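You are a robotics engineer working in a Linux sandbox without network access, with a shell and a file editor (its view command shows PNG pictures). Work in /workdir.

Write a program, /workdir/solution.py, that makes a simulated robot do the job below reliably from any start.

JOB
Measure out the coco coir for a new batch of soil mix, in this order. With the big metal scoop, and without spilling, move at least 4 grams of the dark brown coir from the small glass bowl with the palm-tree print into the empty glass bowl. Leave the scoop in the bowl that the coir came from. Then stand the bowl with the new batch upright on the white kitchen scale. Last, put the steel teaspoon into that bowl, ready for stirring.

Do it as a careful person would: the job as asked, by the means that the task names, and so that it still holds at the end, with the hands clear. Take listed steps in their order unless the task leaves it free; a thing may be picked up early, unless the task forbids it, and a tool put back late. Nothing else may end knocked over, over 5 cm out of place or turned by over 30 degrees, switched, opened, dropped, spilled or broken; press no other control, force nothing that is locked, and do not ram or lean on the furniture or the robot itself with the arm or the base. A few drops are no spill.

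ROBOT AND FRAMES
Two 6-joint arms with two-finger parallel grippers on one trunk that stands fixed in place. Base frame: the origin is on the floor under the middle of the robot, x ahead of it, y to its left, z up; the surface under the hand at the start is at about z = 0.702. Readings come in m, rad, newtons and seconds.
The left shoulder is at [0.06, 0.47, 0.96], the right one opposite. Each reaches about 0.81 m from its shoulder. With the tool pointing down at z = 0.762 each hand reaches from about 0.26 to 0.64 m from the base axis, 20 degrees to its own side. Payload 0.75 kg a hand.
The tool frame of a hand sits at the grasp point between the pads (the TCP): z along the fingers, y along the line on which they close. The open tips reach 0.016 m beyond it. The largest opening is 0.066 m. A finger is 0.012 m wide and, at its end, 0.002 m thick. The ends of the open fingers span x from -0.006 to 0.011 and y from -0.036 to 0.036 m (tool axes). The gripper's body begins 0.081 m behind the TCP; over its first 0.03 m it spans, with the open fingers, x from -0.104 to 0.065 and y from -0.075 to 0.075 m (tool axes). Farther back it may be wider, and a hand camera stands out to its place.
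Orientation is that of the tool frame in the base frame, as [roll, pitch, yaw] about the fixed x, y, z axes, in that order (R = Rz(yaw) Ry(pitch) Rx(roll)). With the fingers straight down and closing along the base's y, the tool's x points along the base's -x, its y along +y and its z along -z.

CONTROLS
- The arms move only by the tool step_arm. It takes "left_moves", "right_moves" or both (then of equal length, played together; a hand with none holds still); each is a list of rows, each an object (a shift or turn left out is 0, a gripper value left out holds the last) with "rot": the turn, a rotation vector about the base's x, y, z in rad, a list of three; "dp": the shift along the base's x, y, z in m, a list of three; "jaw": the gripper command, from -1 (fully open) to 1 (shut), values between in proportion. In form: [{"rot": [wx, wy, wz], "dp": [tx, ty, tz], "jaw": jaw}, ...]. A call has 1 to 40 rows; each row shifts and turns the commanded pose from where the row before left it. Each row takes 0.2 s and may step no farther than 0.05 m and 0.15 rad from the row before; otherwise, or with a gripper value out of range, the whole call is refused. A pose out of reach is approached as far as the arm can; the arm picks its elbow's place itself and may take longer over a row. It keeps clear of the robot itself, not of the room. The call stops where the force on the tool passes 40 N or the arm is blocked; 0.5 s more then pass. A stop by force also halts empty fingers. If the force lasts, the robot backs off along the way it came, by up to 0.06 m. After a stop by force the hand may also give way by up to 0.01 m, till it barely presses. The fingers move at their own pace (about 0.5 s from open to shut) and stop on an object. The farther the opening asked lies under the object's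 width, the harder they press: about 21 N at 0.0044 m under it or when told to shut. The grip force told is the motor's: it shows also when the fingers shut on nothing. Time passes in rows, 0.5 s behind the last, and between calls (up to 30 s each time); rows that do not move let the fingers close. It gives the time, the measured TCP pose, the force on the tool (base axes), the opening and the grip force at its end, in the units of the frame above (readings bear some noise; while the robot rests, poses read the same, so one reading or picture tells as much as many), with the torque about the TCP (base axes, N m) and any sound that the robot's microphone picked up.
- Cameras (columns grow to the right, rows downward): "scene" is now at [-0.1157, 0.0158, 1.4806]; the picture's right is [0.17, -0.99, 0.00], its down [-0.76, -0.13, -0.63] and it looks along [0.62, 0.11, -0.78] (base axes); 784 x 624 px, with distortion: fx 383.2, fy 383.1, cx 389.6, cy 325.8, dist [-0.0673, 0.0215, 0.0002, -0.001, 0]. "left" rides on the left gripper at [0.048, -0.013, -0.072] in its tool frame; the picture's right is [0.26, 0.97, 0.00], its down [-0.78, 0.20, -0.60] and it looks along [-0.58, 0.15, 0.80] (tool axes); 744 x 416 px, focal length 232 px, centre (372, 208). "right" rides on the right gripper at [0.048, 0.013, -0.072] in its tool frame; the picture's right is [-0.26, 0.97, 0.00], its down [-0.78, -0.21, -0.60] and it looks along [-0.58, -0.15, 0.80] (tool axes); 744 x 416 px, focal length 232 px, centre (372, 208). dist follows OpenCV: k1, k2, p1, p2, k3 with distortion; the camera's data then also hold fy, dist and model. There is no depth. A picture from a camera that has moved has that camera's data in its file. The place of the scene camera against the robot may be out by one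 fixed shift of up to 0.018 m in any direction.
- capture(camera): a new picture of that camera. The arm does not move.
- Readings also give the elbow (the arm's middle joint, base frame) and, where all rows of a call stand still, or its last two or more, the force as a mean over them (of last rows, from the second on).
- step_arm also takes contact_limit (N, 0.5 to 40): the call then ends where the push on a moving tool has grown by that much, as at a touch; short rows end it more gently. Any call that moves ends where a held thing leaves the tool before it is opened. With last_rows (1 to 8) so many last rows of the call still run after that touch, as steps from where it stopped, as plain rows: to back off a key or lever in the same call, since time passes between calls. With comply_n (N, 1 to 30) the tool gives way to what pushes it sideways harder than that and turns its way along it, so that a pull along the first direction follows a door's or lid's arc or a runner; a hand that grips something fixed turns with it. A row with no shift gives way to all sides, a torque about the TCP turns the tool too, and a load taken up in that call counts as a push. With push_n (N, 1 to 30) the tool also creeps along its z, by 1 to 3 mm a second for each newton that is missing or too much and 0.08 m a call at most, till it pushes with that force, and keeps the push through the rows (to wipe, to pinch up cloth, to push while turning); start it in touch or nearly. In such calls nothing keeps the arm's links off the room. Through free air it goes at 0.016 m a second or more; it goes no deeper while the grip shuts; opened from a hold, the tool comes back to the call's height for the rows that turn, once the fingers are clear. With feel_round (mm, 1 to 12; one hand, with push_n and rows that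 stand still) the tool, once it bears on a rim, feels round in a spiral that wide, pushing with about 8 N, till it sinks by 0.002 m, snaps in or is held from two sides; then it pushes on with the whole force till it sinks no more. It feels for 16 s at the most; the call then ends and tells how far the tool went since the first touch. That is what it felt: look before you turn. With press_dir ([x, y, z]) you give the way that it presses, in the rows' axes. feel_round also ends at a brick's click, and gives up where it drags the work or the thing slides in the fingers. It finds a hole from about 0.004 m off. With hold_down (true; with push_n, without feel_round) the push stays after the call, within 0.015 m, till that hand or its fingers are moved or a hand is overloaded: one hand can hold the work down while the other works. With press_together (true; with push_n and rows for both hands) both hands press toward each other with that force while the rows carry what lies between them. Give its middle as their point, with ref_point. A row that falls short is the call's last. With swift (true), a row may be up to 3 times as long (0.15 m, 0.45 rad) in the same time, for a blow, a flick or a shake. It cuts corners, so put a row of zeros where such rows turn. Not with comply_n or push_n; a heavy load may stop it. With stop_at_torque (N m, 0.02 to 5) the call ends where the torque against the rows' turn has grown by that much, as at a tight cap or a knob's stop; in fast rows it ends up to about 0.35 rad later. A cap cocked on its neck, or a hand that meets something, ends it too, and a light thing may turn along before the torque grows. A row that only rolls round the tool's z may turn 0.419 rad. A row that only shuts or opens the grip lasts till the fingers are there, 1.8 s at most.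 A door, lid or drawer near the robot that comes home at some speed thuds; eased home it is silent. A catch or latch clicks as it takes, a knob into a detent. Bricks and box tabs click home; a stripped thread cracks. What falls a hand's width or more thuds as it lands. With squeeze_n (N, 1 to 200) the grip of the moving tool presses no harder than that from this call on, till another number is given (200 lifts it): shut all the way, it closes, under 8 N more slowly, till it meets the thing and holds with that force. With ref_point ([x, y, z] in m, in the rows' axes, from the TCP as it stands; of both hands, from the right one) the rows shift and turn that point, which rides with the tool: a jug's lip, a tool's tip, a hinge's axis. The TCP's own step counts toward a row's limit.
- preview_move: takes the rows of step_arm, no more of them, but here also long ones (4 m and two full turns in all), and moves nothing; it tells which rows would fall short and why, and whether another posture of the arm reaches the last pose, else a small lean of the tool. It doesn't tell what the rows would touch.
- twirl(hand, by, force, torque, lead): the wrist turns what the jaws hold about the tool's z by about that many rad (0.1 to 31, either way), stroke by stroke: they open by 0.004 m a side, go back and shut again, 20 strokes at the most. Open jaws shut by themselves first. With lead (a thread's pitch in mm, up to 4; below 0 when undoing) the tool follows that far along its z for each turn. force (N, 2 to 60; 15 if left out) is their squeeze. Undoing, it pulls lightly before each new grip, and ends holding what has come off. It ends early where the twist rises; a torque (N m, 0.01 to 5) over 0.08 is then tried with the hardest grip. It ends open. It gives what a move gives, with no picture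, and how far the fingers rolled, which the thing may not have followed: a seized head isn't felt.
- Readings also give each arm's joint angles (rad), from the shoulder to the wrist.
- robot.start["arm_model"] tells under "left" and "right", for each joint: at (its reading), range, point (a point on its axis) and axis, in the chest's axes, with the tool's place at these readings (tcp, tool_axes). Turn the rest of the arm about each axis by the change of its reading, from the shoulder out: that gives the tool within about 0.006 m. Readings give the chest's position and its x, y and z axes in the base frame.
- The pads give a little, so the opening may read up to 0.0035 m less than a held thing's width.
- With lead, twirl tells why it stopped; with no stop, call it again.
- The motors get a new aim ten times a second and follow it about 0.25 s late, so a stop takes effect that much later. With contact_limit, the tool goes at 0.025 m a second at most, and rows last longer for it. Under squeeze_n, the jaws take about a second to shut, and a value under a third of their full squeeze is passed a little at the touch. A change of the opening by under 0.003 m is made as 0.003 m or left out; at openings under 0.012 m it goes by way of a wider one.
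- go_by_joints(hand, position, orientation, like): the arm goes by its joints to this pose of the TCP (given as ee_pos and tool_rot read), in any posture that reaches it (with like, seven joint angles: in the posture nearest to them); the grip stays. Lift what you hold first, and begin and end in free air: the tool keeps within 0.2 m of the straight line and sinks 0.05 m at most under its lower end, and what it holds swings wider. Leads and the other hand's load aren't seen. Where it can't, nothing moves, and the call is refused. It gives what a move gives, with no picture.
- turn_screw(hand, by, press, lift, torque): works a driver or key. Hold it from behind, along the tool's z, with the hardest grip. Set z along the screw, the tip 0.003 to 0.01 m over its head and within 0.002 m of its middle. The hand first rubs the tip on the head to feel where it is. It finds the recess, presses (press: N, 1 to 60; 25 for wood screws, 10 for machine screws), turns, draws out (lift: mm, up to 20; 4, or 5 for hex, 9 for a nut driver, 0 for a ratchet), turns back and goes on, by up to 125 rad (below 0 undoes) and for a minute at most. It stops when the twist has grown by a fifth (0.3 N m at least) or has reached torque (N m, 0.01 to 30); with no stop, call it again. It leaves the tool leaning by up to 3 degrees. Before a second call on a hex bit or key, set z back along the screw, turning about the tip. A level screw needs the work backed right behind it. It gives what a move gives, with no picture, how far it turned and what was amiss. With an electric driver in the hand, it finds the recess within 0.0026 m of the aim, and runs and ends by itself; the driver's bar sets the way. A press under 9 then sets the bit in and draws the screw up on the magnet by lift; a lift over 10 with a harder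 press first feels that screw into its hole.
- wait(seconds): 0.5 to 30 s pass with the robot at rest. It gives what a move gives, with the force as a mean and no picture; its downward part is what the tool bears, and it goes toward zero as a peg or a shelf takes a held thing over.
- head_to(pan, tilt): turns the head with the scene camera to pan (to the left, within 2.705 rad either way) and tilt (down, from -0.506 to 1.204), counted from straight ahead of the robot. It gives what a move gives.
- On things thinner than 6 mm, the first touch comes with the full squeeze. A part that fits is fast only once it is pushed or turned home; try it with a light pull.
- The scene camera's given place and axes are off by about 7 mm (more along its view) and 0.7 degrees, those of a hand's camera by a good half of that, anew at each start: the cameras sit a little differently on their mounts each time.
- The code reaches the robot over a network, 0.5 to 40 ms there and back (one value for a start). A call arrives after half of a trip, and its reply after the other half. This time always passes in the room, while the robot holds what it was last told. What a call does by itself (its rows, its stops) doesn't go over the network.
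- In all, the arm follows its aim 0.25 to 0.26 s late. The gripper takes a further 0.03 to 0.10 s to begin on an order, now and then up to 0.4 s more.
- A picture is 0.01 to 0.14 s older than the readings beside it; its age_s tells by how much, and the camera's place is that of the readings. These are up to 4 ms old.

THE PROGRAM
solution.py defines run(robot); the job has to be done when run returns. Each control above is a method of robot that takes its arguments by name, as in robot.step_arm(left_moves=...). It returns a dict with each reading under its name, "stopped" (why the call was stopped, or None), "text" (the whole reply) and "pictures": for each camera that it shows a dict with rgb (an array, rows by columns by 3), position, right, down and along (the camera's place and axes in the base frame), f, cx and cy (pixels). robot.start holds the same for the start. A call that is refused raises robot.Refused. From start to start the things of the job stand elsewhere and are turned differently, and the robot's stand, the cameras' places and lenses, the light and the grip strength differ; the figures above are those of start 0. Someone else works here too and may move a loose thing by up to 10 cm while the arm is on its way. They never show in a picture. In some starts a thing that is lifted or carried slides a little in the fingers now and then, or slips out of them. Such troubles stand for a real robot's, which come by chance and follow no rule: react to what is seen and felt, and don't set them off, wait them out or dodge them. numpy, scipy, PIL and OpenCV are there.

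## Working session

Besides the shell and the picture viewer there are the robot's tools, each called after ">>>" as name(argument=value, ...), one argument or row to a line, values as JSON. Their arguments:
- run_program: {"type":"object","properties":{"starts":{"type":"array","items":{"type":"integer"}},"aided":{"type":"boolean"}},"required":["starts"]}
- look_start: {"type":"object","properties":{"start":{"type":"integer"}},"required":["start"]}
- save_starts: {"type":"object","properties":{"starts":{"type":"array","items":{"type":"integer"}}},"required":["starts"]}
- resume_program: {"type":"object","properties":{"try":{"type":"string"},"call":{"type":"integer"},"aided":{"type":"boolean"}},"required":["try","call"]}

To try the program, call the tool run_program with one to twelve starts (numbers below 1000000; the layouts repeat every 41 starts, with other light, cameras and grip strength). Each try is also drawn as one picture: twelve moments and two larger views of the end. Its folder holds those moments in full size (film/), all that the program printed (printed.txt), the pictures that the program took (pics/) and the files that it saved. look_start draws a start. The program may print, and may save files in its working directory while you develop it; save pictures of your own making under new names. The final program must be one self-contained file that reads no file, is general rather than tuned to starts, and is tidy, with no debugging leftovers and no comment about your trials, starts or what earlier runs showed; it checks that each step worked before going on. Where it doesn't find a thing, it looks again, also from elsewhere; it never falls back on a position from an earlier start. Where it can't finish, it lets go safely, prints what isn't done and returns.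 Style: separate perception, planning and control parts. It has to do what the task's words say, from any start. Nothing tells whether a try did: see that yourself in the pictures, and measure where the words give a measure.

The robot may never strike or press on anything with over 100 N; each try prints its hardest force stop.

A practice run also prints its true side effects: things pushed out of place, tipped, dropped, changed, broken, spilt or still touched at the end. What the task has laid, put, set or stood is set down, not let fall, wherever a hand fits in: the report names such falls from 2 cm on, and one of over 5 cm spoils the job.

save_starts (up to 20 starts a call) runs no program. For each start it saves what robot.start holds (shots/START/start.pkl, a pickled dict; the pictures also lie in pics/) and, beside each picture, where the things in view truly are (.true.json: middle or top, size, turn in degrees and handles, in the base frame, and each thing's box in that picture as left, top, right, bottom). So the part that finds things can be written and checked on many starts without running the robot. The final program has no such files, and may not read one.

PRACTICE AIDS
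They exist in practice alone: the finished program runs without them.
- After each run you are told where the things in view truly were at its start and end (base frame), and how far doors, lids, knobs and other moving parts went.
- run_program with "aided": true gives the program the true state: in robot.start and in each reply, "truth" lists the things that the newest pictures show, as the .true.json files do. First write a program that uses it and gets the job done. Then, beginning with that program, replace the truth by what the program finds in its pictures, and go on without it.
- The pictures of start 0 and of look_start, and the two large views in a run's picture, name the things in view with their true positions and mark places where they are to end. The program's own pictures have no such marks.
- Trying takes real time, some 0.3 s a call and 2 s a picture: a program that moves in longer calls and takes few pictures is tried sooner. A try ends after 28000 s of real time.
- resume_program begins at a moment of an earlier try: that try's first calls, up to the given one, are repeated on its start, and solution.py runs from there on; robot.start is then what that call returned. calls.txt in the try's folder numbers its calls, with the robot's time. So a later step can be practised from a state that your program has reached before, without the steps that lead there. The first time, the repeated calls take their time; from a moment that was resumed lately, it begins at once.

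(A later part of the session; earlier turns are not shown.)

```bash
cd /workdir && cat src/10_geometry.py src/20_control.py
```

```text
"""Measure out coco coir: scoop it into the empty bowl, leave the scoop in the
coir bowl, stand the new batch on the scale and put the teaspoon into it.

Parts: geometry, control, perception, planning, and the job that ties them together.
All lengths are in metres, all angles in radians, all poses in the base frame.
"""
from functools import lru_cache, partial

import cv2
import numpy as np
from scipy import ndimage
from scipy.sparse.csgraph import dijkstra
from scipy.spatial.distance import cdist
from scipy.spatial.transform import Rotation

cv2.setNumThreads(1)

# =============================================================================
# Geometry
# =============================================================================

TABLE = 0.702
PLATE = np.array([[-0.5, -0.7, 0.765], [0.185, 0.7, 0.832]])
UP = np.array([0.0, 0.0, 1.0])
SIDES = ("right", "left")


class Trouble(Exception):
    """A step that could not be done."""


class NoWay(Trouble):
    """A step for which no move can be planned."""


def unit(v):
    v = np.asarray(v, float)
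    return v / np.linalg.norm(v, axis=-1, keepdims=True)


def wrap(angle):
    return (angle + np.pi) % (2 * np.pi) - np.pi


def heading(angle):
    return np.stack([np.cos(angle), np.sin(angle), np.zeros(np.shape(angle))], -1)


def bearing(v):
    return np.arctan2(v[..., 1], v[..., 0])


def combinations(*values):
    """Every way to take one of each list, as one flat array for each list."""
    return [a.ravel() for a in np.meshgrid(*values, indexing="ij")]


def rot_about(axis, angle):
    i, j = (axis + 1) % 3, (axis + 2) % 3
    R = np.zeros(np.shape(angle) + (3, 3))
    R[..., axis, axis] = 1
    R[..., i, i] = R[..., j, j] = np.cos(angle)
    R[..., j, i] = np.sin(angle)
    R[..., i, j] = -R[..., j, i]
    return R


rot_x, rot_y, rot_z = (partial(rot_about, axis) for axis in range(3))


def rot_exp(w):
    w = np.array(w, float)
    return Rotation.from_rotvec(w.reshape(-1, 3)).as_matrix().reshape(w.shape + (3,))


def rot_log(R):
    return Rotation.from_matrix(np.array(R).reshape(-1, 3, 3)).as_rotvec().reshape(R.shape[:-1])


def turned(R, v):
    return (R @ np.asarray(v, float)[..., None])[..., 0]


def back(R):
    return np.swapaxes(R, -1, -2)


class Pose:
    """A rigid transform, or a whole array of them: positions and rotation matrices."""

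    def __init__(self, p=(0, 0, 0), R=np.eye(3)):
        self.shape = np.broadcast_shapes(np.shape(p)[:-1], np.shape(R)[:-2])
        self.p = np.zeros(self.shape + (3,)) + p
        self.R = np.zeros(self.shape + (3, 3)) + R

    @staticmethod
    def chain(*parts):
        """Single poses and rows of poses, joined to one row."""
        return Pose(np.concatenate([part.p.reshape(-1, 3) for part in parts]),
                    np.concatenate([part.R.reshape(-1, 3, 3) for part in parts]))

    @staticmethod
    def courses(*stages):
        """Arrays of poses, joined along a new last axis."""
        shape = np.broadcast_shapes(*(stage.shape for stage in stages))
        return Pose(np.stack([np.broadcast_to(stage.p, shape + (3,)) for stage in stages], -2),
                    np.stack([np.broadcast_to(stage.R, shape + (3, 3)) for stage in stages], -3))

    def __getitem__(self, index):
        index = index if isinstance(index, tuple) else (index,)
        return Pose(self.p[index + (slice(None),)], self.R[index + (slice(None),) * 2])

    def __matmul__(self, other):
        return Pose(self.p + turned(self.R, other.p), self.R @ other.R)

    def inv(self):
        return Pose(-turned(back(self.R), self.p), back(self.R))

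    def apply(self, points):
        moved = np.asarray(points, float) @ back(self.R)
        return moved + (self.p[..., None, :] if self.shape and np.ndim(points) > 1 else self.p)

    def shifted(self, shift):
        return Pose(self.p + shift, self.R)

    def nudged(self, change):
        """Shifted by the first three numbers and turned by the last three, in its own axes."""
        return self @ Pose(change[..., :3], rot_exp(change[..., 3:]))

    def toward(self, other, share):
        share = np.asarray(share, float)[..., None]
        turn = rot_exp(share * rot_log(other.R @ back(self.R)))
        return Pose(self.p + share * (other.p - self.p), turn @ self.R)

    def gap(self, other):
        """Distance and angle to another pose."""
        return np.linalg.norm(other.p - self.p, axis=-1), np.linalg.norm(rot_log(other.R @ back(self.R)), axis=-1)


def in_steps(poses, step, turn):
    """A row of poses, with more put between them so that neighbours lie close."""
    dense = [poses[0]]
    for k in range(poses.shape[0] - 1):
        distance, angle = poses[k].gap(poses[k + 1])
        n = int(max(distance / step, angle / turn)) + 1
        dense.append(poses[k].toward(poses[k + 1], np.arange(1, n + 1) / n))
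    return Pose.chain(*dense)


class Kinematics:
    """One arm's six joints, from the shoulder out."""

    UPPER, FORE, HAND, CRANK = 0.3059, 0.3, 0.1997, 0.1974

    def __init__(self, side, start):
        model = start["arm_model"][side]
        limits = np.delete(np.array(model["range"]), 2, axis=0)
        self.low, self.high = limits.T
        self.shoulder = np.array(start["chest position"]) + model["point"][1]
        self.sign = 1 if side == "right" else -1

    def links(self, joints):
        """The elbow's place, the wrist's place and the tool's pose."""
        q = np.moveaxis(joints, -1, 0)
        waist = rot_z(self.sign * q[0])
        fore = waist @ rot_y(q[1] + q[2])
        R = fore @ rot_z(self.sign * q[3]) @ rot_y(q[4]) @ rot_z(self.sign * q[5])
        elbow = self.shoulder + (waist @ rot_y(q[1] + self.CRANK))[..., 2] * self.UPPER
        wrist = elbow + fore[..., 2] * self.FORE
        return elbow, wrist, Pose(wrist + R[..., 2] * self.HAND, R)

    def forward(self, joints):
        return self.links(joints)[2]

    def sag(self, q):
        """How far the joints give under the arm's own weight."""
        level, steep = np.sin(q[1] + q[2]), np.cos(q[1] + q[2])
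        return np.array([0.0, 0.0156 * np.sin(q[1] + self.CRANK) + 0.0114 * level, 0.0054 * level,
                         -0.0087 * level * np.sin(q[3]) * np.sin(q[4]),
                         0.0042 * (steep * np.sin(q[4]) + level * np.cos(q[3]) * np.cos(q[4])), 0.0])

    def inverse(self, tool):
        """Joint angles with the elbow up and the wrist's bend positive; the elbow is straight if out of reach."""
        d = tool.p - tool.R[..., 2] * self.HAND - self.shoulder
        span = np.clip(np.linalg.norm(d, axis=-1), 0.02, self.UPPER + self.FORE - 1e-6)
        rise = np.arctan2(np.hypot(d[..., 0], d[..., 1]), d[..., 2])
        upper = rise - np.arccos((self.UPPER**2 + span**2 - self.FORE**2) / (2 * self.UPPER * span))
        fore = rise + np.arccos((self.FORE**2 + span**2 - self.UPPER**2) / (2 * self.FORE * span))
        M = back(rot_z(bearing(d)) @ rot_y(fore)) @ tool.R
        return np.stack([self.sign * bearing(d), upper - self.CRANK, fore - upper + self.CRANK,
                         self.sign * np.arctan2(M[..., 1, 2], M[..., 0, 2]),
                         np.arccos(np.clip(M[..., 2, 2], -1, 1)),
                         self.sign * np.arctan2(M[..., 2, 1], -M[..., 2, 0])], -1)


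class View:
    """A picture with its camera's pose and lens."""

    def __init__(self, picture, name):
        self.name = name
        self.rgb = picture["rgb"]
        u, _, vt = np.linalg.svd(np.column_stack([picture[k] for k in ("right", "down", "along")]))
        self.pose = Pose(picture["position"], u @ vt)
        self.lens = np.array([[picture["f"], 0, picture["cx"] - 0.5],
                              [0, picture.get("fy", picture["f"]), picture["cy"] - 0.5], [0, 0, 1]])
        self.dist = np.array(picture.get("dist", np.zeros(5)), float)
        self.mount, self.joints = self.pose, None
        self.free = np.ones(self.rgb.shape[:2], np.float32)
        self.slack = np.full(3, 0.002)

    def project(self, points):
        """Pixels of the points; far outside the picture for those behind the camera."""
        c = (np.asarray(points, float) - self.pose.p) @ self.pose.R
        depth = np.maximum(c[..., 2], 1e-4)
        x, y = c[..., 0] / depth, c[..., 1] / depth
        if self.dist.any():
            k1, k2, p1, p2, k3 = self.dist
            r2 = np.minimum(x * x + y * y, 3.0)
            gain = 1 + r2 * (k1 + r2 * (k2 + r2 * k3))
            x, y = (x * gain + 2 * p1 * x * y + p2 * (r2 + 2 * x * x),
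                    y * gain + p1 * (r2 + 2 * y * y) + 2 * p2 * x * y)
        pixels = np.stack([x, y], -1) * np.diag(self.lens)[:2] + self.lens[:2, 2]
        return np.where(c[..., 2:] > 1e-3, np.clip(pixels, -1e4, 1e4), -1e4)

    def rays(self, pixels):
        """Unit directions of the pixels in the camera's own axes."""
        flat = cv2.undistortPoints(np.asarray(pixels, float).reshape(-1, 1, 2), self.lens, self.dist)
        return unit(np.c_[flat[:, 0], np.ones(len(flat))])

    def silhouette(self, points):
        """The pixels that the hull of the points covers, with a small border."""
        pixels, inside = self.project(points), np.zeros(self.free.shape, np.float32)
        if (pixels > -1e4).all():
            cv2.fillConvexPoly(inside, cv2.convexHull(pixels.astype(np.int32)), 1)
        return cv2.dilate(inside, np.ones((5, 5)))

    def hide(self, points):
        self.free *= 1 - self.silhouette(points)

    def hide_robot(self, cover):
        """Mark what the robot's base plate and a cover of balls hide."""
        height, width = self.free.shape
        pixels = np.stack(np.meshgrid(np.arange(1.5, width, 4), np.arange(1.5, height, 4)), -1)
        rays, middles = self.rays(pixels) @ self.pose.R.T, cover[:, :3] - self.pose.p
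        grazing = (middles**2).sum(1) - cover[:, 3]**2
        hit = (rays @ middles.T > np.sqrt(np.where(grazing > 0, grazing, np.inf))).any(1)
        for z in PLATE[:, 2]:
            reach = (z - self.pose.p[2]) / rays[:, 2]
            hit |= (reach > 0) & (self.pose.p[0] + reach * rays[:, 0] < PLATE[1, 0] + 0.004)
        hidden = cv2.resize(hit.reshape(pixels.shape[:2]).astype(np.float32), (width, height))
        self.free *= cv2.dilate(hidden, np.ones((3, 3))) == 0

    def sample(self, image, points):
        """The image's values where the points appear; zero outside it."""
        pixels = self.project(points).astype(np.float32)
        grid = pixels.reshape(-1, pixels.shape[-2], 2)
        values = cv2.remap(image, grid[..., 0], grid[..., 1], cv2.INTER_LINEAR)
        return values.reshape(pixels.shape[:-1] + image.shape[2:])

    def shows(self, points):
        return self.sample(self.free, points) > 0.99


class Grid:
    """A rectangle of the table seen from above: rows run along x, columns along y."""

    def __init__(self, x0, x1, y0, y1, cell):
        self.origin, self.cell = np.array([x0, y0]), cell
        self.x, self.y = np.meshgrid(np.arange(x0, x1, cell), np.arange(y0, y1, cell), indexing="ij")

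    def points(self, z):
        return np.stack([self.x, self.y, np.full_like(self.x, z)], -1)

    def place(self, index):
        return self.origin + np.asarray(index) * self.cell


# =============================================================================
# Control
# =============================================================================

PARKED = np.array([-0.15, -0.35, 1.9, 0.0, 1.5, 0.0])
FULL_OPENING = 0.066
WOOD = np.array([1.0, 0.743, 0.49])


def white_balance(view):
    """Gains for red, green and blue with which the table shows in the usual colour of its wood."""
    colours = view.sample(view.rgb, Grid(0.22, 0.55, -0.4, 0.35, 0.005).points(TABLE)).reshape(-1, 3).astype(float)
    wood = colours[(colours[:, 0] > 1.5 * colours[:, 2]) & (colours[:, 0] > 60)]
    return np.clip(WOOD / np.median(wood / wood[:, :1], axis=0), 0.8, 1.25) if len(wood) > 200 else np.ones(3)


class Arm:
    """Moves one arm along paths of true joint angles.

    The true angles are the read ones plus offsets that calibration finds. The joints sag under
    the arm's weight and trail by their friction, so the command leads by that much.
    """

    PLAY = np.array([0.0022, 0.017, 0.0065, 0.002, 0.003, 0.0016])

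    def __init__(self, rig, side):
        self.rig, self.side = rig, side
        self.kin = Kinematics(side, rig.reading)
        self.offsets = np.zeros(6)
        self.base_error = np.zeros(3)
        self.mount_error = np.zeros(6)
        self.way = np.zeros(6)
        self.anchor()
        self.camera = View(rig.reading["pictures"][side], side)
        self.camera.pose = self.read_pose().inv() @ self.camera.pose
        for wedge in HAND.wedges(FULL_OPENING):
            self.camera.hide(wedge)

    def read(self, name):
        return self.rig.reading[f"{self.side}_{name}"]

    def read_pose(self):
        return Pose(self.read("ee_pos"), Rotation.from_euler("xyz", self.read("tool_rot")).as_matrix())

    def read_joints(self):
        return self.kin.inverse(self.read_pose())

    def joints(self):
        return self.read_joints() + self.offsets

    def target(self):
        """The joint angles that were last asked for."""
        return self.goal + self.offsets

    def forward(self, q):
        return self.kin.forward(q).shifted(self.base_error)

    def pose(self):
        return self.forward(self.joints())

    def inverse(self, tool):
        return self.kin.inverse(tool.shifted(-self.base_error))

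    def room(self, q):
        """How far the joints are from their ends, from a straight elbow and a straight wrist."""
        read = q - self.offsets
        low = np.maximum(self.kin.low, [-np.inf, -np.inf, 0.55, -np.inf, 0.15, -np.inf])
        return np.minimum(read - low, self.kin.high - read).min(-1)

    def bulk(self):
        """A few large balls that cover the whole arm."""
        elbow, wrist, tool = self.kin.links(self.joints())
        return np.r_[balls(np.linspace(self.kin.shoulder, elbow, 5), 0.07), balls(np.linspace(elbow, wrist, 7), 0.05),
                     placed(tool, HAND.BULK)]

    def cover(self, with_hand):
        """Balls that cover the arm closely."""
        elbow, wrist, tool = self.kin.links(self.joints())
        links = np.r_[balls(np.linspace(self.kin.shoulder, elbow, 8), 0.045), balls(np.linspace(elbow, wrist, 10), 0.038)]
        return np.r_[links, placed(tool, np.r_[HAND.fingers(self.opening()), HAND.BODY])] if with_hand else links

    def opening(self):
        return self.read("opening")

    def command(self, q):
        """The pose to ask for so that the joints come to rest at these readings."""
        return self.kin.forward(q - self.kin.sag(q) + self.way * self.PLAY)

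    def anchor(self):
        """Reckon from the present reading what pose the arm was last told."""
        self.goal = self.read_joints()
        self.aim = self.command(self.goal)

    def _rows_to(self, read_goal):
        self.way = np.clip(self.way + (read_goal - self.goal) / 0.004, -1, 1)
        self.goal = read_goal
        aim = self.command(read_goal)
        distance, angle = self.aim.gap(aim)
        n = int(max(distance / 0.048, angle / 0.145)) + 1
        row = {"dp": ((aim.p - self.aim.p) / n).tolist(), "rot": (rot_log(aim.R @ self.aim.R.T) / n).tolist()}
        self.aim = aim
        return [dict(row) for _ in range(n)]

    def _send(self, rows, **options):
        for k in range(0, len(rows), 40):
            self.rig.reading = self.rig.robot.step_arm(**{f"{self.side}_moves": rows[k:k + 40]}, **options)
            stopped = self.rig.reading["stopped"] or ("out of reach" in self.rig.reading["text"] and "it fell short")
            if stopped:
                self.way = np.zeros(6)
                self.anchor()
                raise Trouble(f"the {self.side} arm stopped: {stopped}")

    def follow(self, path, **options):
        """Play the joint angles, one set to a row."""
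        self._send([row for q in path for row in self._rows_to(q - self.offsets)], **options)

    def glide(self, path, speed=0.035, turn=0.12):
        """Go straight in joint space from each set of joint angles to the next."""
        dense, here = [], self.target()
        for q in path:
            distance = self.forward(here).gap(self.forward(q))[0]
            n = int(max(distance / speed, np.abs(q - here).max() / turn)) + 1
            dense += [here + (q - here) * (k + 1) / n for k in range(n)]
            here = q
        self.follow(dense + [here])
        self.anchor()

    def settle(self):
        """Come to rest in free air, so that the next move makes up for what the last one missed."""
        self.rig.reading = self.rig.robot.wait(seconds=0.5)
        self.anchor()

    def grip(self, width, **options):
        """Move the fingers to an opening; zero shuts them on whatever lies between."""
        jaw = float(np.clip(1 - 2 * width / FULL_OPENING, -1, 1))
        self._send([{"jaw": jaw}, {"jaw": jaw}], **options)


class Rig:
    """The robot's two arms and three cameras."""

    def __init__(self, robot):
        self.robot = robot
        self.reading = robot.start
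        self.arms = {side: Arm(self, side) for side in SIDES}
        self.scene_error = np.zeros(6)
        self.gains = {name: white_balance(View(picture, name)) for name, picture in robot.start["pictures"].items()}

    def aim_head(self, pan, tilt):
        self.reading = self.robot.head_to(pan=pan, tilt=tilt)

    def look(self, name):
        """A new picture, with the camera's pose as calibration has it and the robot's own parts masked."""
        arm = self.arms.get(name)
        if arm:
            self.reading = self.robot.wait(seconds=0.5)
        view = View(self.robot.capture(camera=name)["pictures"][name], name)
        view.rgb = cv2.transform(view.rgb, np.diag(self.gains[name]))
        if arm:
            view.joints = arm.read_joints()
            view.mount = arm.kin.forward(view.joints).inv() @ view.pose
        self.place_camera(view)
        view.hide_robot(np.concatenate([other.cover(other is not arm) for other in self.arms.values()]))
        if arm:
            for wedge in HAND.wedges(arm.opening() + (0.012 if arm.opening() < 0.02 else 0)):
                view.hide((view.pose @ view.mount.inv()).apply(wedge))
        return view

    def place_camera(self, view):
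        if view.name in SIDES:
            arm = self.arms[view.name]
            view.pose = arm.forward(view.joints + arm.offsets).nudged(arm.mount_error) @ view.mount
        else:
            view.pose = view.mount.nudged(self.scene_error)
```

```bash
cd /workdir && cat src/40_perception.py
```

```text
# =============================================================================
# Perception: finding things by their outlines
# =============================================================================

WORK_AREA = np.array([0.12, 0.8, -0.62, 0.56])
COIR_GRAMS_PER_M2 = 2200
CELL, LEVEL, DIRECTIONS = 0.002, 0.008, 16
SOFT_EDGE = {"grey": 0.05, "dark": 0.06}


@lru_cache(maxsize=18)
def channel(view, name):
    """One quality of each pixel, as a log ratio, so that exposure and colour cast only add a constant."""
    red, green, blue = cv2.split(np.log(cv2.GaussianBlur(view.rgb.astype(np.float32), (0, 0), 0.6) + 12))
    return {"grey": blue - red, "dark": -(red + green) / 2, "leaf": green - red, "palm": green - (red + blue) / 2}[name]


def slopes(image):
    return np.dstack([cv2.Sobel(image, cv2.CV_32F, *axis, scale=0.125) for axis in ((1, 0), (0, 1))])


@lru_cache(maxsize=34)
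def channel_slopes(view, name):
    """A channel's slopes in the unmasked part of the picture, in thousandths."""
    return (1000 * slopes(channel(view, name)) * (cv2.erode(view.free, np.ones((3, 3))) > 0)[..., None]).astype(np.int16)


class EdgeStack:
    """How well the views agree on edges in level planes over a part of the table, for each direction."""

    def __init__(self, shape, views, grid):
        self.shape, self.views, self.grid, self.planes = shape, views, grid, {}

    def plane(self, level):
        if level not in self.planes:
            points = self.grid.points(TABLE + level * LEVEL)
            total, count = np.zeros((DIRECTIONS,) + points.shape[:2], np.float32), 0.7
            for view in self.views:
                seen = cv2.erode(view.shows(points).astype(np.float32), np.ones((3, 3)))
                seen *= np.minimum(0.45 / np.linalg.norm(points - view.pose.p, axis=-1), 1).astype(np.float32)
                slope = slopes(cv2.GaussianBlur(view.sample(channel(view, self.shape.CUE), points), (0, 0), 0.7))
                size = np.linalg.norm(slope, axis=-1) + 1e-6
                way, strength = slope / size[..., None], seen * size / (size + SOFT_EDGE[self.shape.CUE])
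                for k, (x, y, _) in enumerate(heading(np.arange(DIRECTIONS) * 2 * np.pi / DIRECTIONS).tolist()):
                    match = way[..., 1] * x + way[..., 0] * y
                    match = (match if self.shape.CUE == "dark" else np.maximum(match, 0))**2
                    total[k] += cv2.dilate(strength * match * match, np.ones((3, 3)))
                count = count + seen
            total -= total.mean(0)
            total *= 120 / count
            self.planes[level] = total.round(out=total).astype(np.int8)
        return self.planes[level]

    def best(self, stance):
        """A map of how well the outline fits, for a thing that stands like this over each cell."""
        points, tangents, inward = outline_from(self.shape, stance, stance.p + UP)
        across = np.cross(UP, tangents)
        across *= np.sign((across * inward).sum(1, keepdims=True))
        direction = np.round(bearing(across) / (2 * np.pi) * DIRECTIONS).astype(int) % DIRECTIONS
        steps = np.round(np.c_[points[:, :2] / CELL, (points[:, 2] - TABLE) / LEVEL]).astype(int)
        rim = int(self.shape.REACH / CELL)
        rows, columns = np.array(self.grid.x.shape) - 2 * rim
        fit = np.zeros((rows, columns), np.int16)
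        for (i, j, level), k in zip(steps[::2], direction[::2]):
            fit += self.plane(level)[k, rim + i:rim + i + rows, rim + j:rim + j + columns]
        return cv2.GaussianBlur(fit.astype(np.float32), (3, 3), 0.3), rim


def outline_from(shape, pose, eye):
    points, tangents, inward = shape.outline(pose.inv().apply(eye))
    return pose.apply(points), tangents @ pose.R.T, inward @ pose.R.T


def candidates(shape, views, area, stances, count):
    """The poses within the area at which the thing's outline fits best."""
    margin = shape.REACH * np.array([-1, 1, -1, 1])
    stack = EdgeStack(shape, views, Grid(*(area + margin), CELL))
    best = which = None
    for k in range(stances.shape[0]):
        fit, rim = stack.best(stances[k])
        if best is None:
            best, which = fit, np.zeros(fit.shape, int)
        which[fit > best] = k
        best = np.maximum(best, fit)
    peaks = np.argwhere(best == cv2.dilate(best, np.ones((11, 11))))
    peaks = peaks[np.argsort(-best[tuple(peaks.T)])[:count]]
    return [stances[which[i, j]].shifted([*stack.grid.place([i + rim, j + rim]), 0]) for i, j in peaks]


def edge_matches(shape, pose, view, reach):
    """For the outline's points in view: the points, and what is known of the nearest edge across each.

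    That is: how many pixels a shift of the point moves it toward the edge, how many pixels off the edge lies,
    how clear it is, and how many pixels a metre spans there.
    """
    points, tangents, inward = outline_from(shape, pose, view.pose.p)
    seen = view.shows(points)
    points, tangents, inward = points[seen], tangents[seen], inward[seen]
    if len(points) < 4:
        return None
    pixels = view.project(points)
    gain = np.stack([(view.project(points + 1e-4 * axis) - pixels) / 1e-4 for axis in np.eye(3)], -1)
    normal = unit(turned(gain, tangents)[:, ::-1] * [1, -1] + 1e-9)
    normal *= np.where((normal * turned(gain, inward)).sum(1, keepdims=True) < 0, -1, 1)
    pull = turned(back(gain), normal)
    zoom = np.linalg.norm(pull, axis=1)
    span = np.clip(reach * zoom, 1.5, 40)
    offsets = span[:, None] * np.linspace(-1.2, 1.2, 2 * int(min(3 * span.max(), 40)) + 1)
    line = (pixels[:, None] + offsets[..., None] * normal[:, None]).astype(np.float32)
    clarity = np.zeros(offsets.shape)
    for name, weight in shape.EDGES.items():
        slope = cv2.remap(channel_slopes(view, name), line[..., 0], line[..., 1], cv2.INTER_LINEAR) / 1000
        size, rise = np.linalg.norm(slope, axis=-1) + 1e-6, (slope * normal[:, None]).sum(-1)
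        rise = np.maximum(rise, 0) if name == shape.CUE else np.abs(rise)
        crest = rise >= ndimage.maximum_filter1d(rise, 3, axis=1, mode="constant", cval=np.inf)
        clarity = np.maximum(clarity, weight * crest * (rise / size)**6 * size / (size + SOFT_EDGE[name]))
    rows, best = np.arange(len(points)), (clarity * np.exp(-0.5 * (offsets / span[:, None])**2)).argmax(1)
    return points, pull, offsets[rows, best], clarity[rows, best], zoom


def refine(shape, start, views, spread, pivot=None, reach=0.008):
    """Fit the outline to the edges in all views. Returns the pose and the evidence for it.

    The spread tells how far the pose may change: along, across and up, then in roll, pitch and yaw about the pivot.
    Each camera may be a little off its place as well, by its own slack.
    """
    frame = Pose(start.p if pivot is None else pivot, rot_z(bearing(start.R[:, 0])))
    spread = np.r_[spread, np.concatenate([view.slack for view in views])]
    x = np.zeros(len(spread))
    for reach in np.r_[np.geomspace(reach, 0.002, 6), 0.002, 0.0015]:
        pose = frame.nudged(x[:6]) @ frame.inv() @ start
        normal, pull_sum, evidence = np.diag(spread**-2.0), -x / spread**2, []
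        for k, view in enumerate(views):
            own = slice(6 + 3 * k, 9 + 3 * k)
            matches = edge_matches(shape, pose.shifted(x[own]), view, reach)
            if matches is None:
                continue
            points, pull, offset, clarity, zoom = matches
            noise = 0.6 + 0.0006 * zoom
            weight = 0.25 * clarity / noise**2 / (1 + (offset / np.maximum(0.5 * reach * zoom, noise))**2)
            slope = np.zeros((len(points), len(x)))
            slope[:, :6] = np.c_[pull @ frame.R, np.cross(points - frame.p, pull) @ frame.R]
            slope[:, own] = pull
            normal += (slope.T * weight) @ slope
            pull_sum += slope.T @ (weight * offset)
            evidence.append(clarity * np.exp(-0.5 * (offset / noise)**2))
        x += np.linalg.solve(normal, pull_sum)
    return frame.nudged(x[:6]) @ frame.inv() @ start, np.concatenate(evidence + [[]])


def resting(shape, height, yaws, pitches=(0,), rolls=(0,)):
    """Poses over the origin, turned by these angles (degrees), with the lowest point at that height over the table."""
    yaw, pitch, roll = (np.radians(angle) for angle in combinations(yaws, pitches, rolls))
    poses = Pose(R=rot_z(yaw) @ rot_y(pitch) @ rot_x(roll))
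    return poses.shifted((TABLE + height - poses.apply(shape.hull)[..., 2].min(-1))[:, None] * UP)


# How each thing may lie on the table, and how far a fit may move and turn it from there.
ON_TABLE = {SCOOP: resting(SCOOP, 0, range(0, 360, 4), rolls=(-25, 0, 25)), SPOON: resting(SPOON, 0, range(0, 360, 3)),
            SCALE: resting(SCALE, 0, range(0, 180, 2)), COIR_BOWL: resting(COIR_BOWL, 0, [0]),
            BATCH_BOWL: resting(BATCH_BOWL, 0, [0])}
UPRIGHT = [0.02, 0.02, 0.0005, 0.002, 0.002, 1e-6]
SPREAD = {SCOOP: [0.02, 0.02, 0.001, 0.4, 0.02, 0.2], SPOON: [0.02, 0.02, 0.0005, 0.02, 0.005, 0.2],
          SCALE: [0.02, 0.02, 0.0005, 0.002, 0.002, 0.1], COIR_BOWL: UPRIGHT, BATCH_BOWL: UPRIGHT}
# How a utensil may lean in a bowl: what shows of it, its stances, and how far from the bowl's middle.
LEANING = {SCOOP: (SCOOP, resting(SCOOP, 0.008, range(0, 360, 6), (26, 34, 42), (-25, 0, 25)), 0.09),
           SPOON: (SPOON_HANDLE, resting(SPOON, 0.008, range(0, 360, 5), (24, 32, 40)), 0.04)}
LOOSE = [0.015, 0.015, 0.006, 0.4, 0.15, 0.2]
# The share of an outline that chance edges may cover.
CHANCE = {SCOOP: 0.17, SPOON: 0.15, SPOON_HANDLE: 0.2, SCALE: 0.2, COIR_BOWL: 0.1, BATCH_BOWL: 0.1}


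def square(middle, half):
    return np.repeat(middle[:2], 2) + half * np.array([-1, 1, -1, 1])


def share_of(points, views, name, level):
    """The share of the points that have more than that level of a quality, over all views that show them."""
    passed = [view.sample(channel(view, name), points)[view.shows(points)] > level for view in views]
    return np.concatenate(passed + [[0]]).mean()


def likeness(shape, pose, views):
    """From 0 to 1, how well the colours suit the thing: palms on the bowls, steel or white for the rest."""
    if isinstance(shape, Bowl):
        wall = np.concatenate([ring(shape.radius * 0.95, shape.height * level, 60) for level in (0.62, 0.7, 0.78)])
        return min(share_of(pose.apply(wall), views, "palm", 0.22) / 0.05, 1)
    return min(share_of(pose.apply(shape.FACE), views, "grey", -0.45) / 0.6, 1)


def facing_scale(pose, views):
    """The scale's pose, turned round if its display and key show at the far end."""
    marks = np.zeros(2)
    for k, sign in enumerate((-1, 1)):
        end = pose.apply(np.column_stack(combinations(sign * np.linspace(0.075, 0.095, 4), np.linspace(-0.06, 0.06, 25),
                                                      SCALE.PAN[2:])))
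        for view in views:
            darkness = view.sample(channel(view, "dark"), end)[view.shows(end)]
            marks[k] += np.abs(darkness - np.median(darkness)).sum() if len(darkness) > 50 else 0
    return pose if marks[0] >= marks[1] else pose @ Pose(R=rot_z(np.pi))


def best_fit(shape, starts, views, spread, trust, pivot=None):
    """The best fit from these starts, or None if none is the thing; trust tells how likely a pose is (0 to 1).

    A utensil on the table shows its whole outline clearly, so more is asked of it.
    """
    def fit(start):
        pose, evidence = refine(shape, start, views, spread, pivot)
        worth = (evidence * trust(pose) - CHANCE[shape]).sum()
        return worth, worth / max(len(evidence), 1), pose

    fits = sorted(map(fit, starts), key=lambda result: -result[0])
    if isinstance(shape, (Scoop, Spoon)) and pivot is None:
        fits += [fit(fits[0][2] @ Pose([along, 0, 0])) for along in (-0.024, -0.012, 0.012, 0.024)]
    worth, excess, pose = max(fits, key=lambda result: result[0])
    lying = shape in LEANING and spread is SPREAD[shape]
    return pose if worth > 4 and excess > (0.2 if lying else 0.09) else None


def vacant(shape, pose, poses):
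    """Whether a thing's middle lies beside the bowls and the scale, as it must unless it is being weighed."""
    others = {COIR_BOWL, BATCH_BOWL, SCALE} & set(poses) - {shape}
    if shape is SCALE or shape is BATCH_BOWL and pose.p[2] > TABLE + SCALE.PAN[2] / 2:
        others -= {BATCH_BOWL, SCALE}
    return not any(other.covers(poses[other].inv().apply(pose.apply(shape.MIDDLE))) for other in others)


def find(shape, poses, views):
    """Where the views show a thing on the table, apart from the things with known poses; or None."""
    starts = candidates(shape, views, WORK_AREA, ON_TABLE[shape], 8)
    pose = best_fit(shape, starts, views, SPREAD[shape], lambda fit: likeness(shape, fit, views) * vacant(shape, fit, poses))
    return facing_scale(pose, views) if shape is SCALE and pose else pose


def holds_tip(bowl, place, shape, pose):
    """Whether a utensil's working end lies down in a bowl."""
    tip = place.inv().apply(pose.apply(shape.TIP))
    return np.hypot(*tip[:2]) < 0.9 * bowl.radius and tip[2] < 0.6 * bowl.height


def leaning_in(bowl, place, shape, guess, views):
    """Where the views show a utensil that leans in a bowl, or None."""
    look, stances, reach = LEANING[shape]
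    starts = candidates(look, views, square(place.p, reach), stances.shifted(UP * (place.p[2] - TABLE)), 6) + [guess]
    return best_fit(look, starts, views, LOOSE, partial(holds_tip, bowl, place, shape))


def locate(shape, poses, views):
    """Where the views show a thing at rest near its last known pose, or None."""
    guess, stances = poses[shape], ON_TABLE[shape]
    raised = guess.apply(shape.MIDDLE)[2] > stances[0].apply(shape.MIDDLE)[2] + 0.01
    if raised and shape in LEANING:
        for bowl in (BATCH_BOWL, COIR_BOWL):
            if np.linalg.norm((guess.apply(shape.TIP) - poses[bowl].p)[:2]) < bowl.radius + 0.02:
                pose = leaning_in(bowl, poses[bowl], shape, guess, views)
                if pose:
                    return pose
    starts = candidates(shape, views, square(guess.p, 0.13), stances, 6) + ([] if raised else [guess])
    if raised and shape is BATCH_BOWL:
        starts += candidates(shape, views, square(poses[SCALE].p, 0.08), stances.shifted(UP * SCALE.PAN[2]), 3)
        starts.append(Pose([*guess.p[:2], TABLE + SCALE.PAN[2]]))
    pose = best_fit(shape, starts, views, SPREAD[shape],
                    lambda fit: vacant(shape, fit, poses) * (isinstance(shape, Bowl) or likeness(shape, fit, views)))
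    if pose is None:
        return None
    turn = bearing(guess.R[:, 0]) - bearing(pose.R[:, 0])
    if shape is SCALE:
        return pose @ Pose(R=rot_z(np.pi * np.round(turn / np.pi)))
    return pose @ Pose(R=rot_z(turn)) if isinstance(shape, Bowl) else pose


def in_hand(shape, guess, grip, views):
    """The pose of a held thing, which may have turned about the grip's middle or slid in the fingers; or None."""
    if shape is SCOOP:
        axes, angles = guess.R, combinations([0, -15, 15], [0, -12, 12, 24, 36, 48, 60], [0])
    else:
        axes, angles = grip.R, combinations([0, -6, 6], [0, -8, 8, -18, 18], [0])
    pivot = Pose(grip.p, axes)
    turns = pivot @ Pose(R=rot_exp(np.radians(np.column_stack(angles)))) @ pivot.inv() @ guess
    for slides in ([[0, 0, 0]], [[x, 0, z] for x in (-0.028, -0.014, 0, 0.014, 0.028) for z in (0, 0.014)]):
        starts = [turns[k].shifted(grip.R @ slide) for slide in slides for k in range(turns.shape[0])]
        pose = best_fit(shape, starts, views, [0.006, 0.004, 0.004, 0.15, 0.15, 0.06], lambda fit: 1.0, grip.p)
        if pose:
            return pose
    return None


def coir_grams(place, view):
    """The least weight of the dark crumbs on the batch bowl's floor, by the area that they cover."""
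    grid = Grid(-0.06, 0.06, -0.06, 0.06, 0.0005)
    floor = place.apply(grid.points(0.009))
    seen = view.shows(floor) & (np.hypot(grid.x, grid.y) < 0.06)
    if seen.mean() < 0.6:
        raise Trouble("the batch bowl's floor is hidden")
    green = np.log(view.sample(cv2.GaussianBlur(view.rgb[..., 1].astype(np.float32), (0, 0), 0.8), floor) + 4)
    dark = ndimage.binary_opening(seen & (green < np.percentile(green[seen], 75) - 0.5), np.ones((5, 5)))
    return dark.sum() * grid.cell**2 * COIR_GRAMS_PER_M2


class Clutter:
    """The room that other things take up: what no view sees through to the bare table, and leaves."""

    GRID, HEIGHTS = Grid(0.2, 0.84, -0.62, 0.48, 0.01), np.arange(0.015, 0.32, 0.01)

    def __init__(self, poses, views):
        points = np.stack([self.GRID.points(TABLE + height) for height in self.HEIGHTS], 2)
        taken, bare, green = np.zeros((3,) + points.shape[:-1])
        for view in views:
            known = sum(view.silhouette(pose.apply(np.r_[shape.hull, shape.outline(UP)[0]])) for shape, pose in poses.items())
            seen, wood = view.shows(points), view.sample(self.wood(view), points) > 0.5
            bare += seen & wood
            taken += seen & ~wood & (view.sample(known, points) < 0.5)
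            green += seen & (view.sample(channel(view, "leaf"), points) > 0.2)
        standing = np.logical_and.accumulate((taken >= 2) & (taken >= 3 * bare), 2)
        leaves = (green >= 4) & (green > 0.6 * taken) & (bare == 0)
        solid = ndimage.binary_opening(standing | leaves, np.ones((2, 2, 1)))
        # Glass stands higher than what it holds.
        solid |= solid[..., 2:3] & (self.HEIGHTS < 0.08)
        self.clearance = ndimage.distance_transform_edt(~solid) * self.GRID.cell if solid.any() else np.ones(solid.shape)

    @staticmethod
    def wood(view):
        red, green, blue = cv2.split(np.log(cv2.GaussianBlur(view.rgb.astype(np.float32), (0, 0), 1.0) + 2))
        rough = cv2.GaussianBlur(np.abs(red - cv2.GaussianBlur(red, (0, 0), 3)), (0, 0), 1.5)
        brown = (np.abs(red - green - 0.375) < 0.275) & (green - blue > 0.18) & (red > np.log(40))
        return (brown & (rough < 0.05)).astype(np.float32)

    def distance(self, points):
        cells = (points - [*self.GRID.origin, TABLE + self.HEIGHTS[0]]) / self.GRID.cell
        index = np.clip(np.round(cells), 0, np.array(self.clearance.shape) - 1).astype(int)
        beyond = np.linalg.norm(cells - index, axis=-1) * self.GRID.cell
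        return np.hypot(self.clearance[tuple(np.moveaxis(index, -1, 0))], beyond) - 0.007
```

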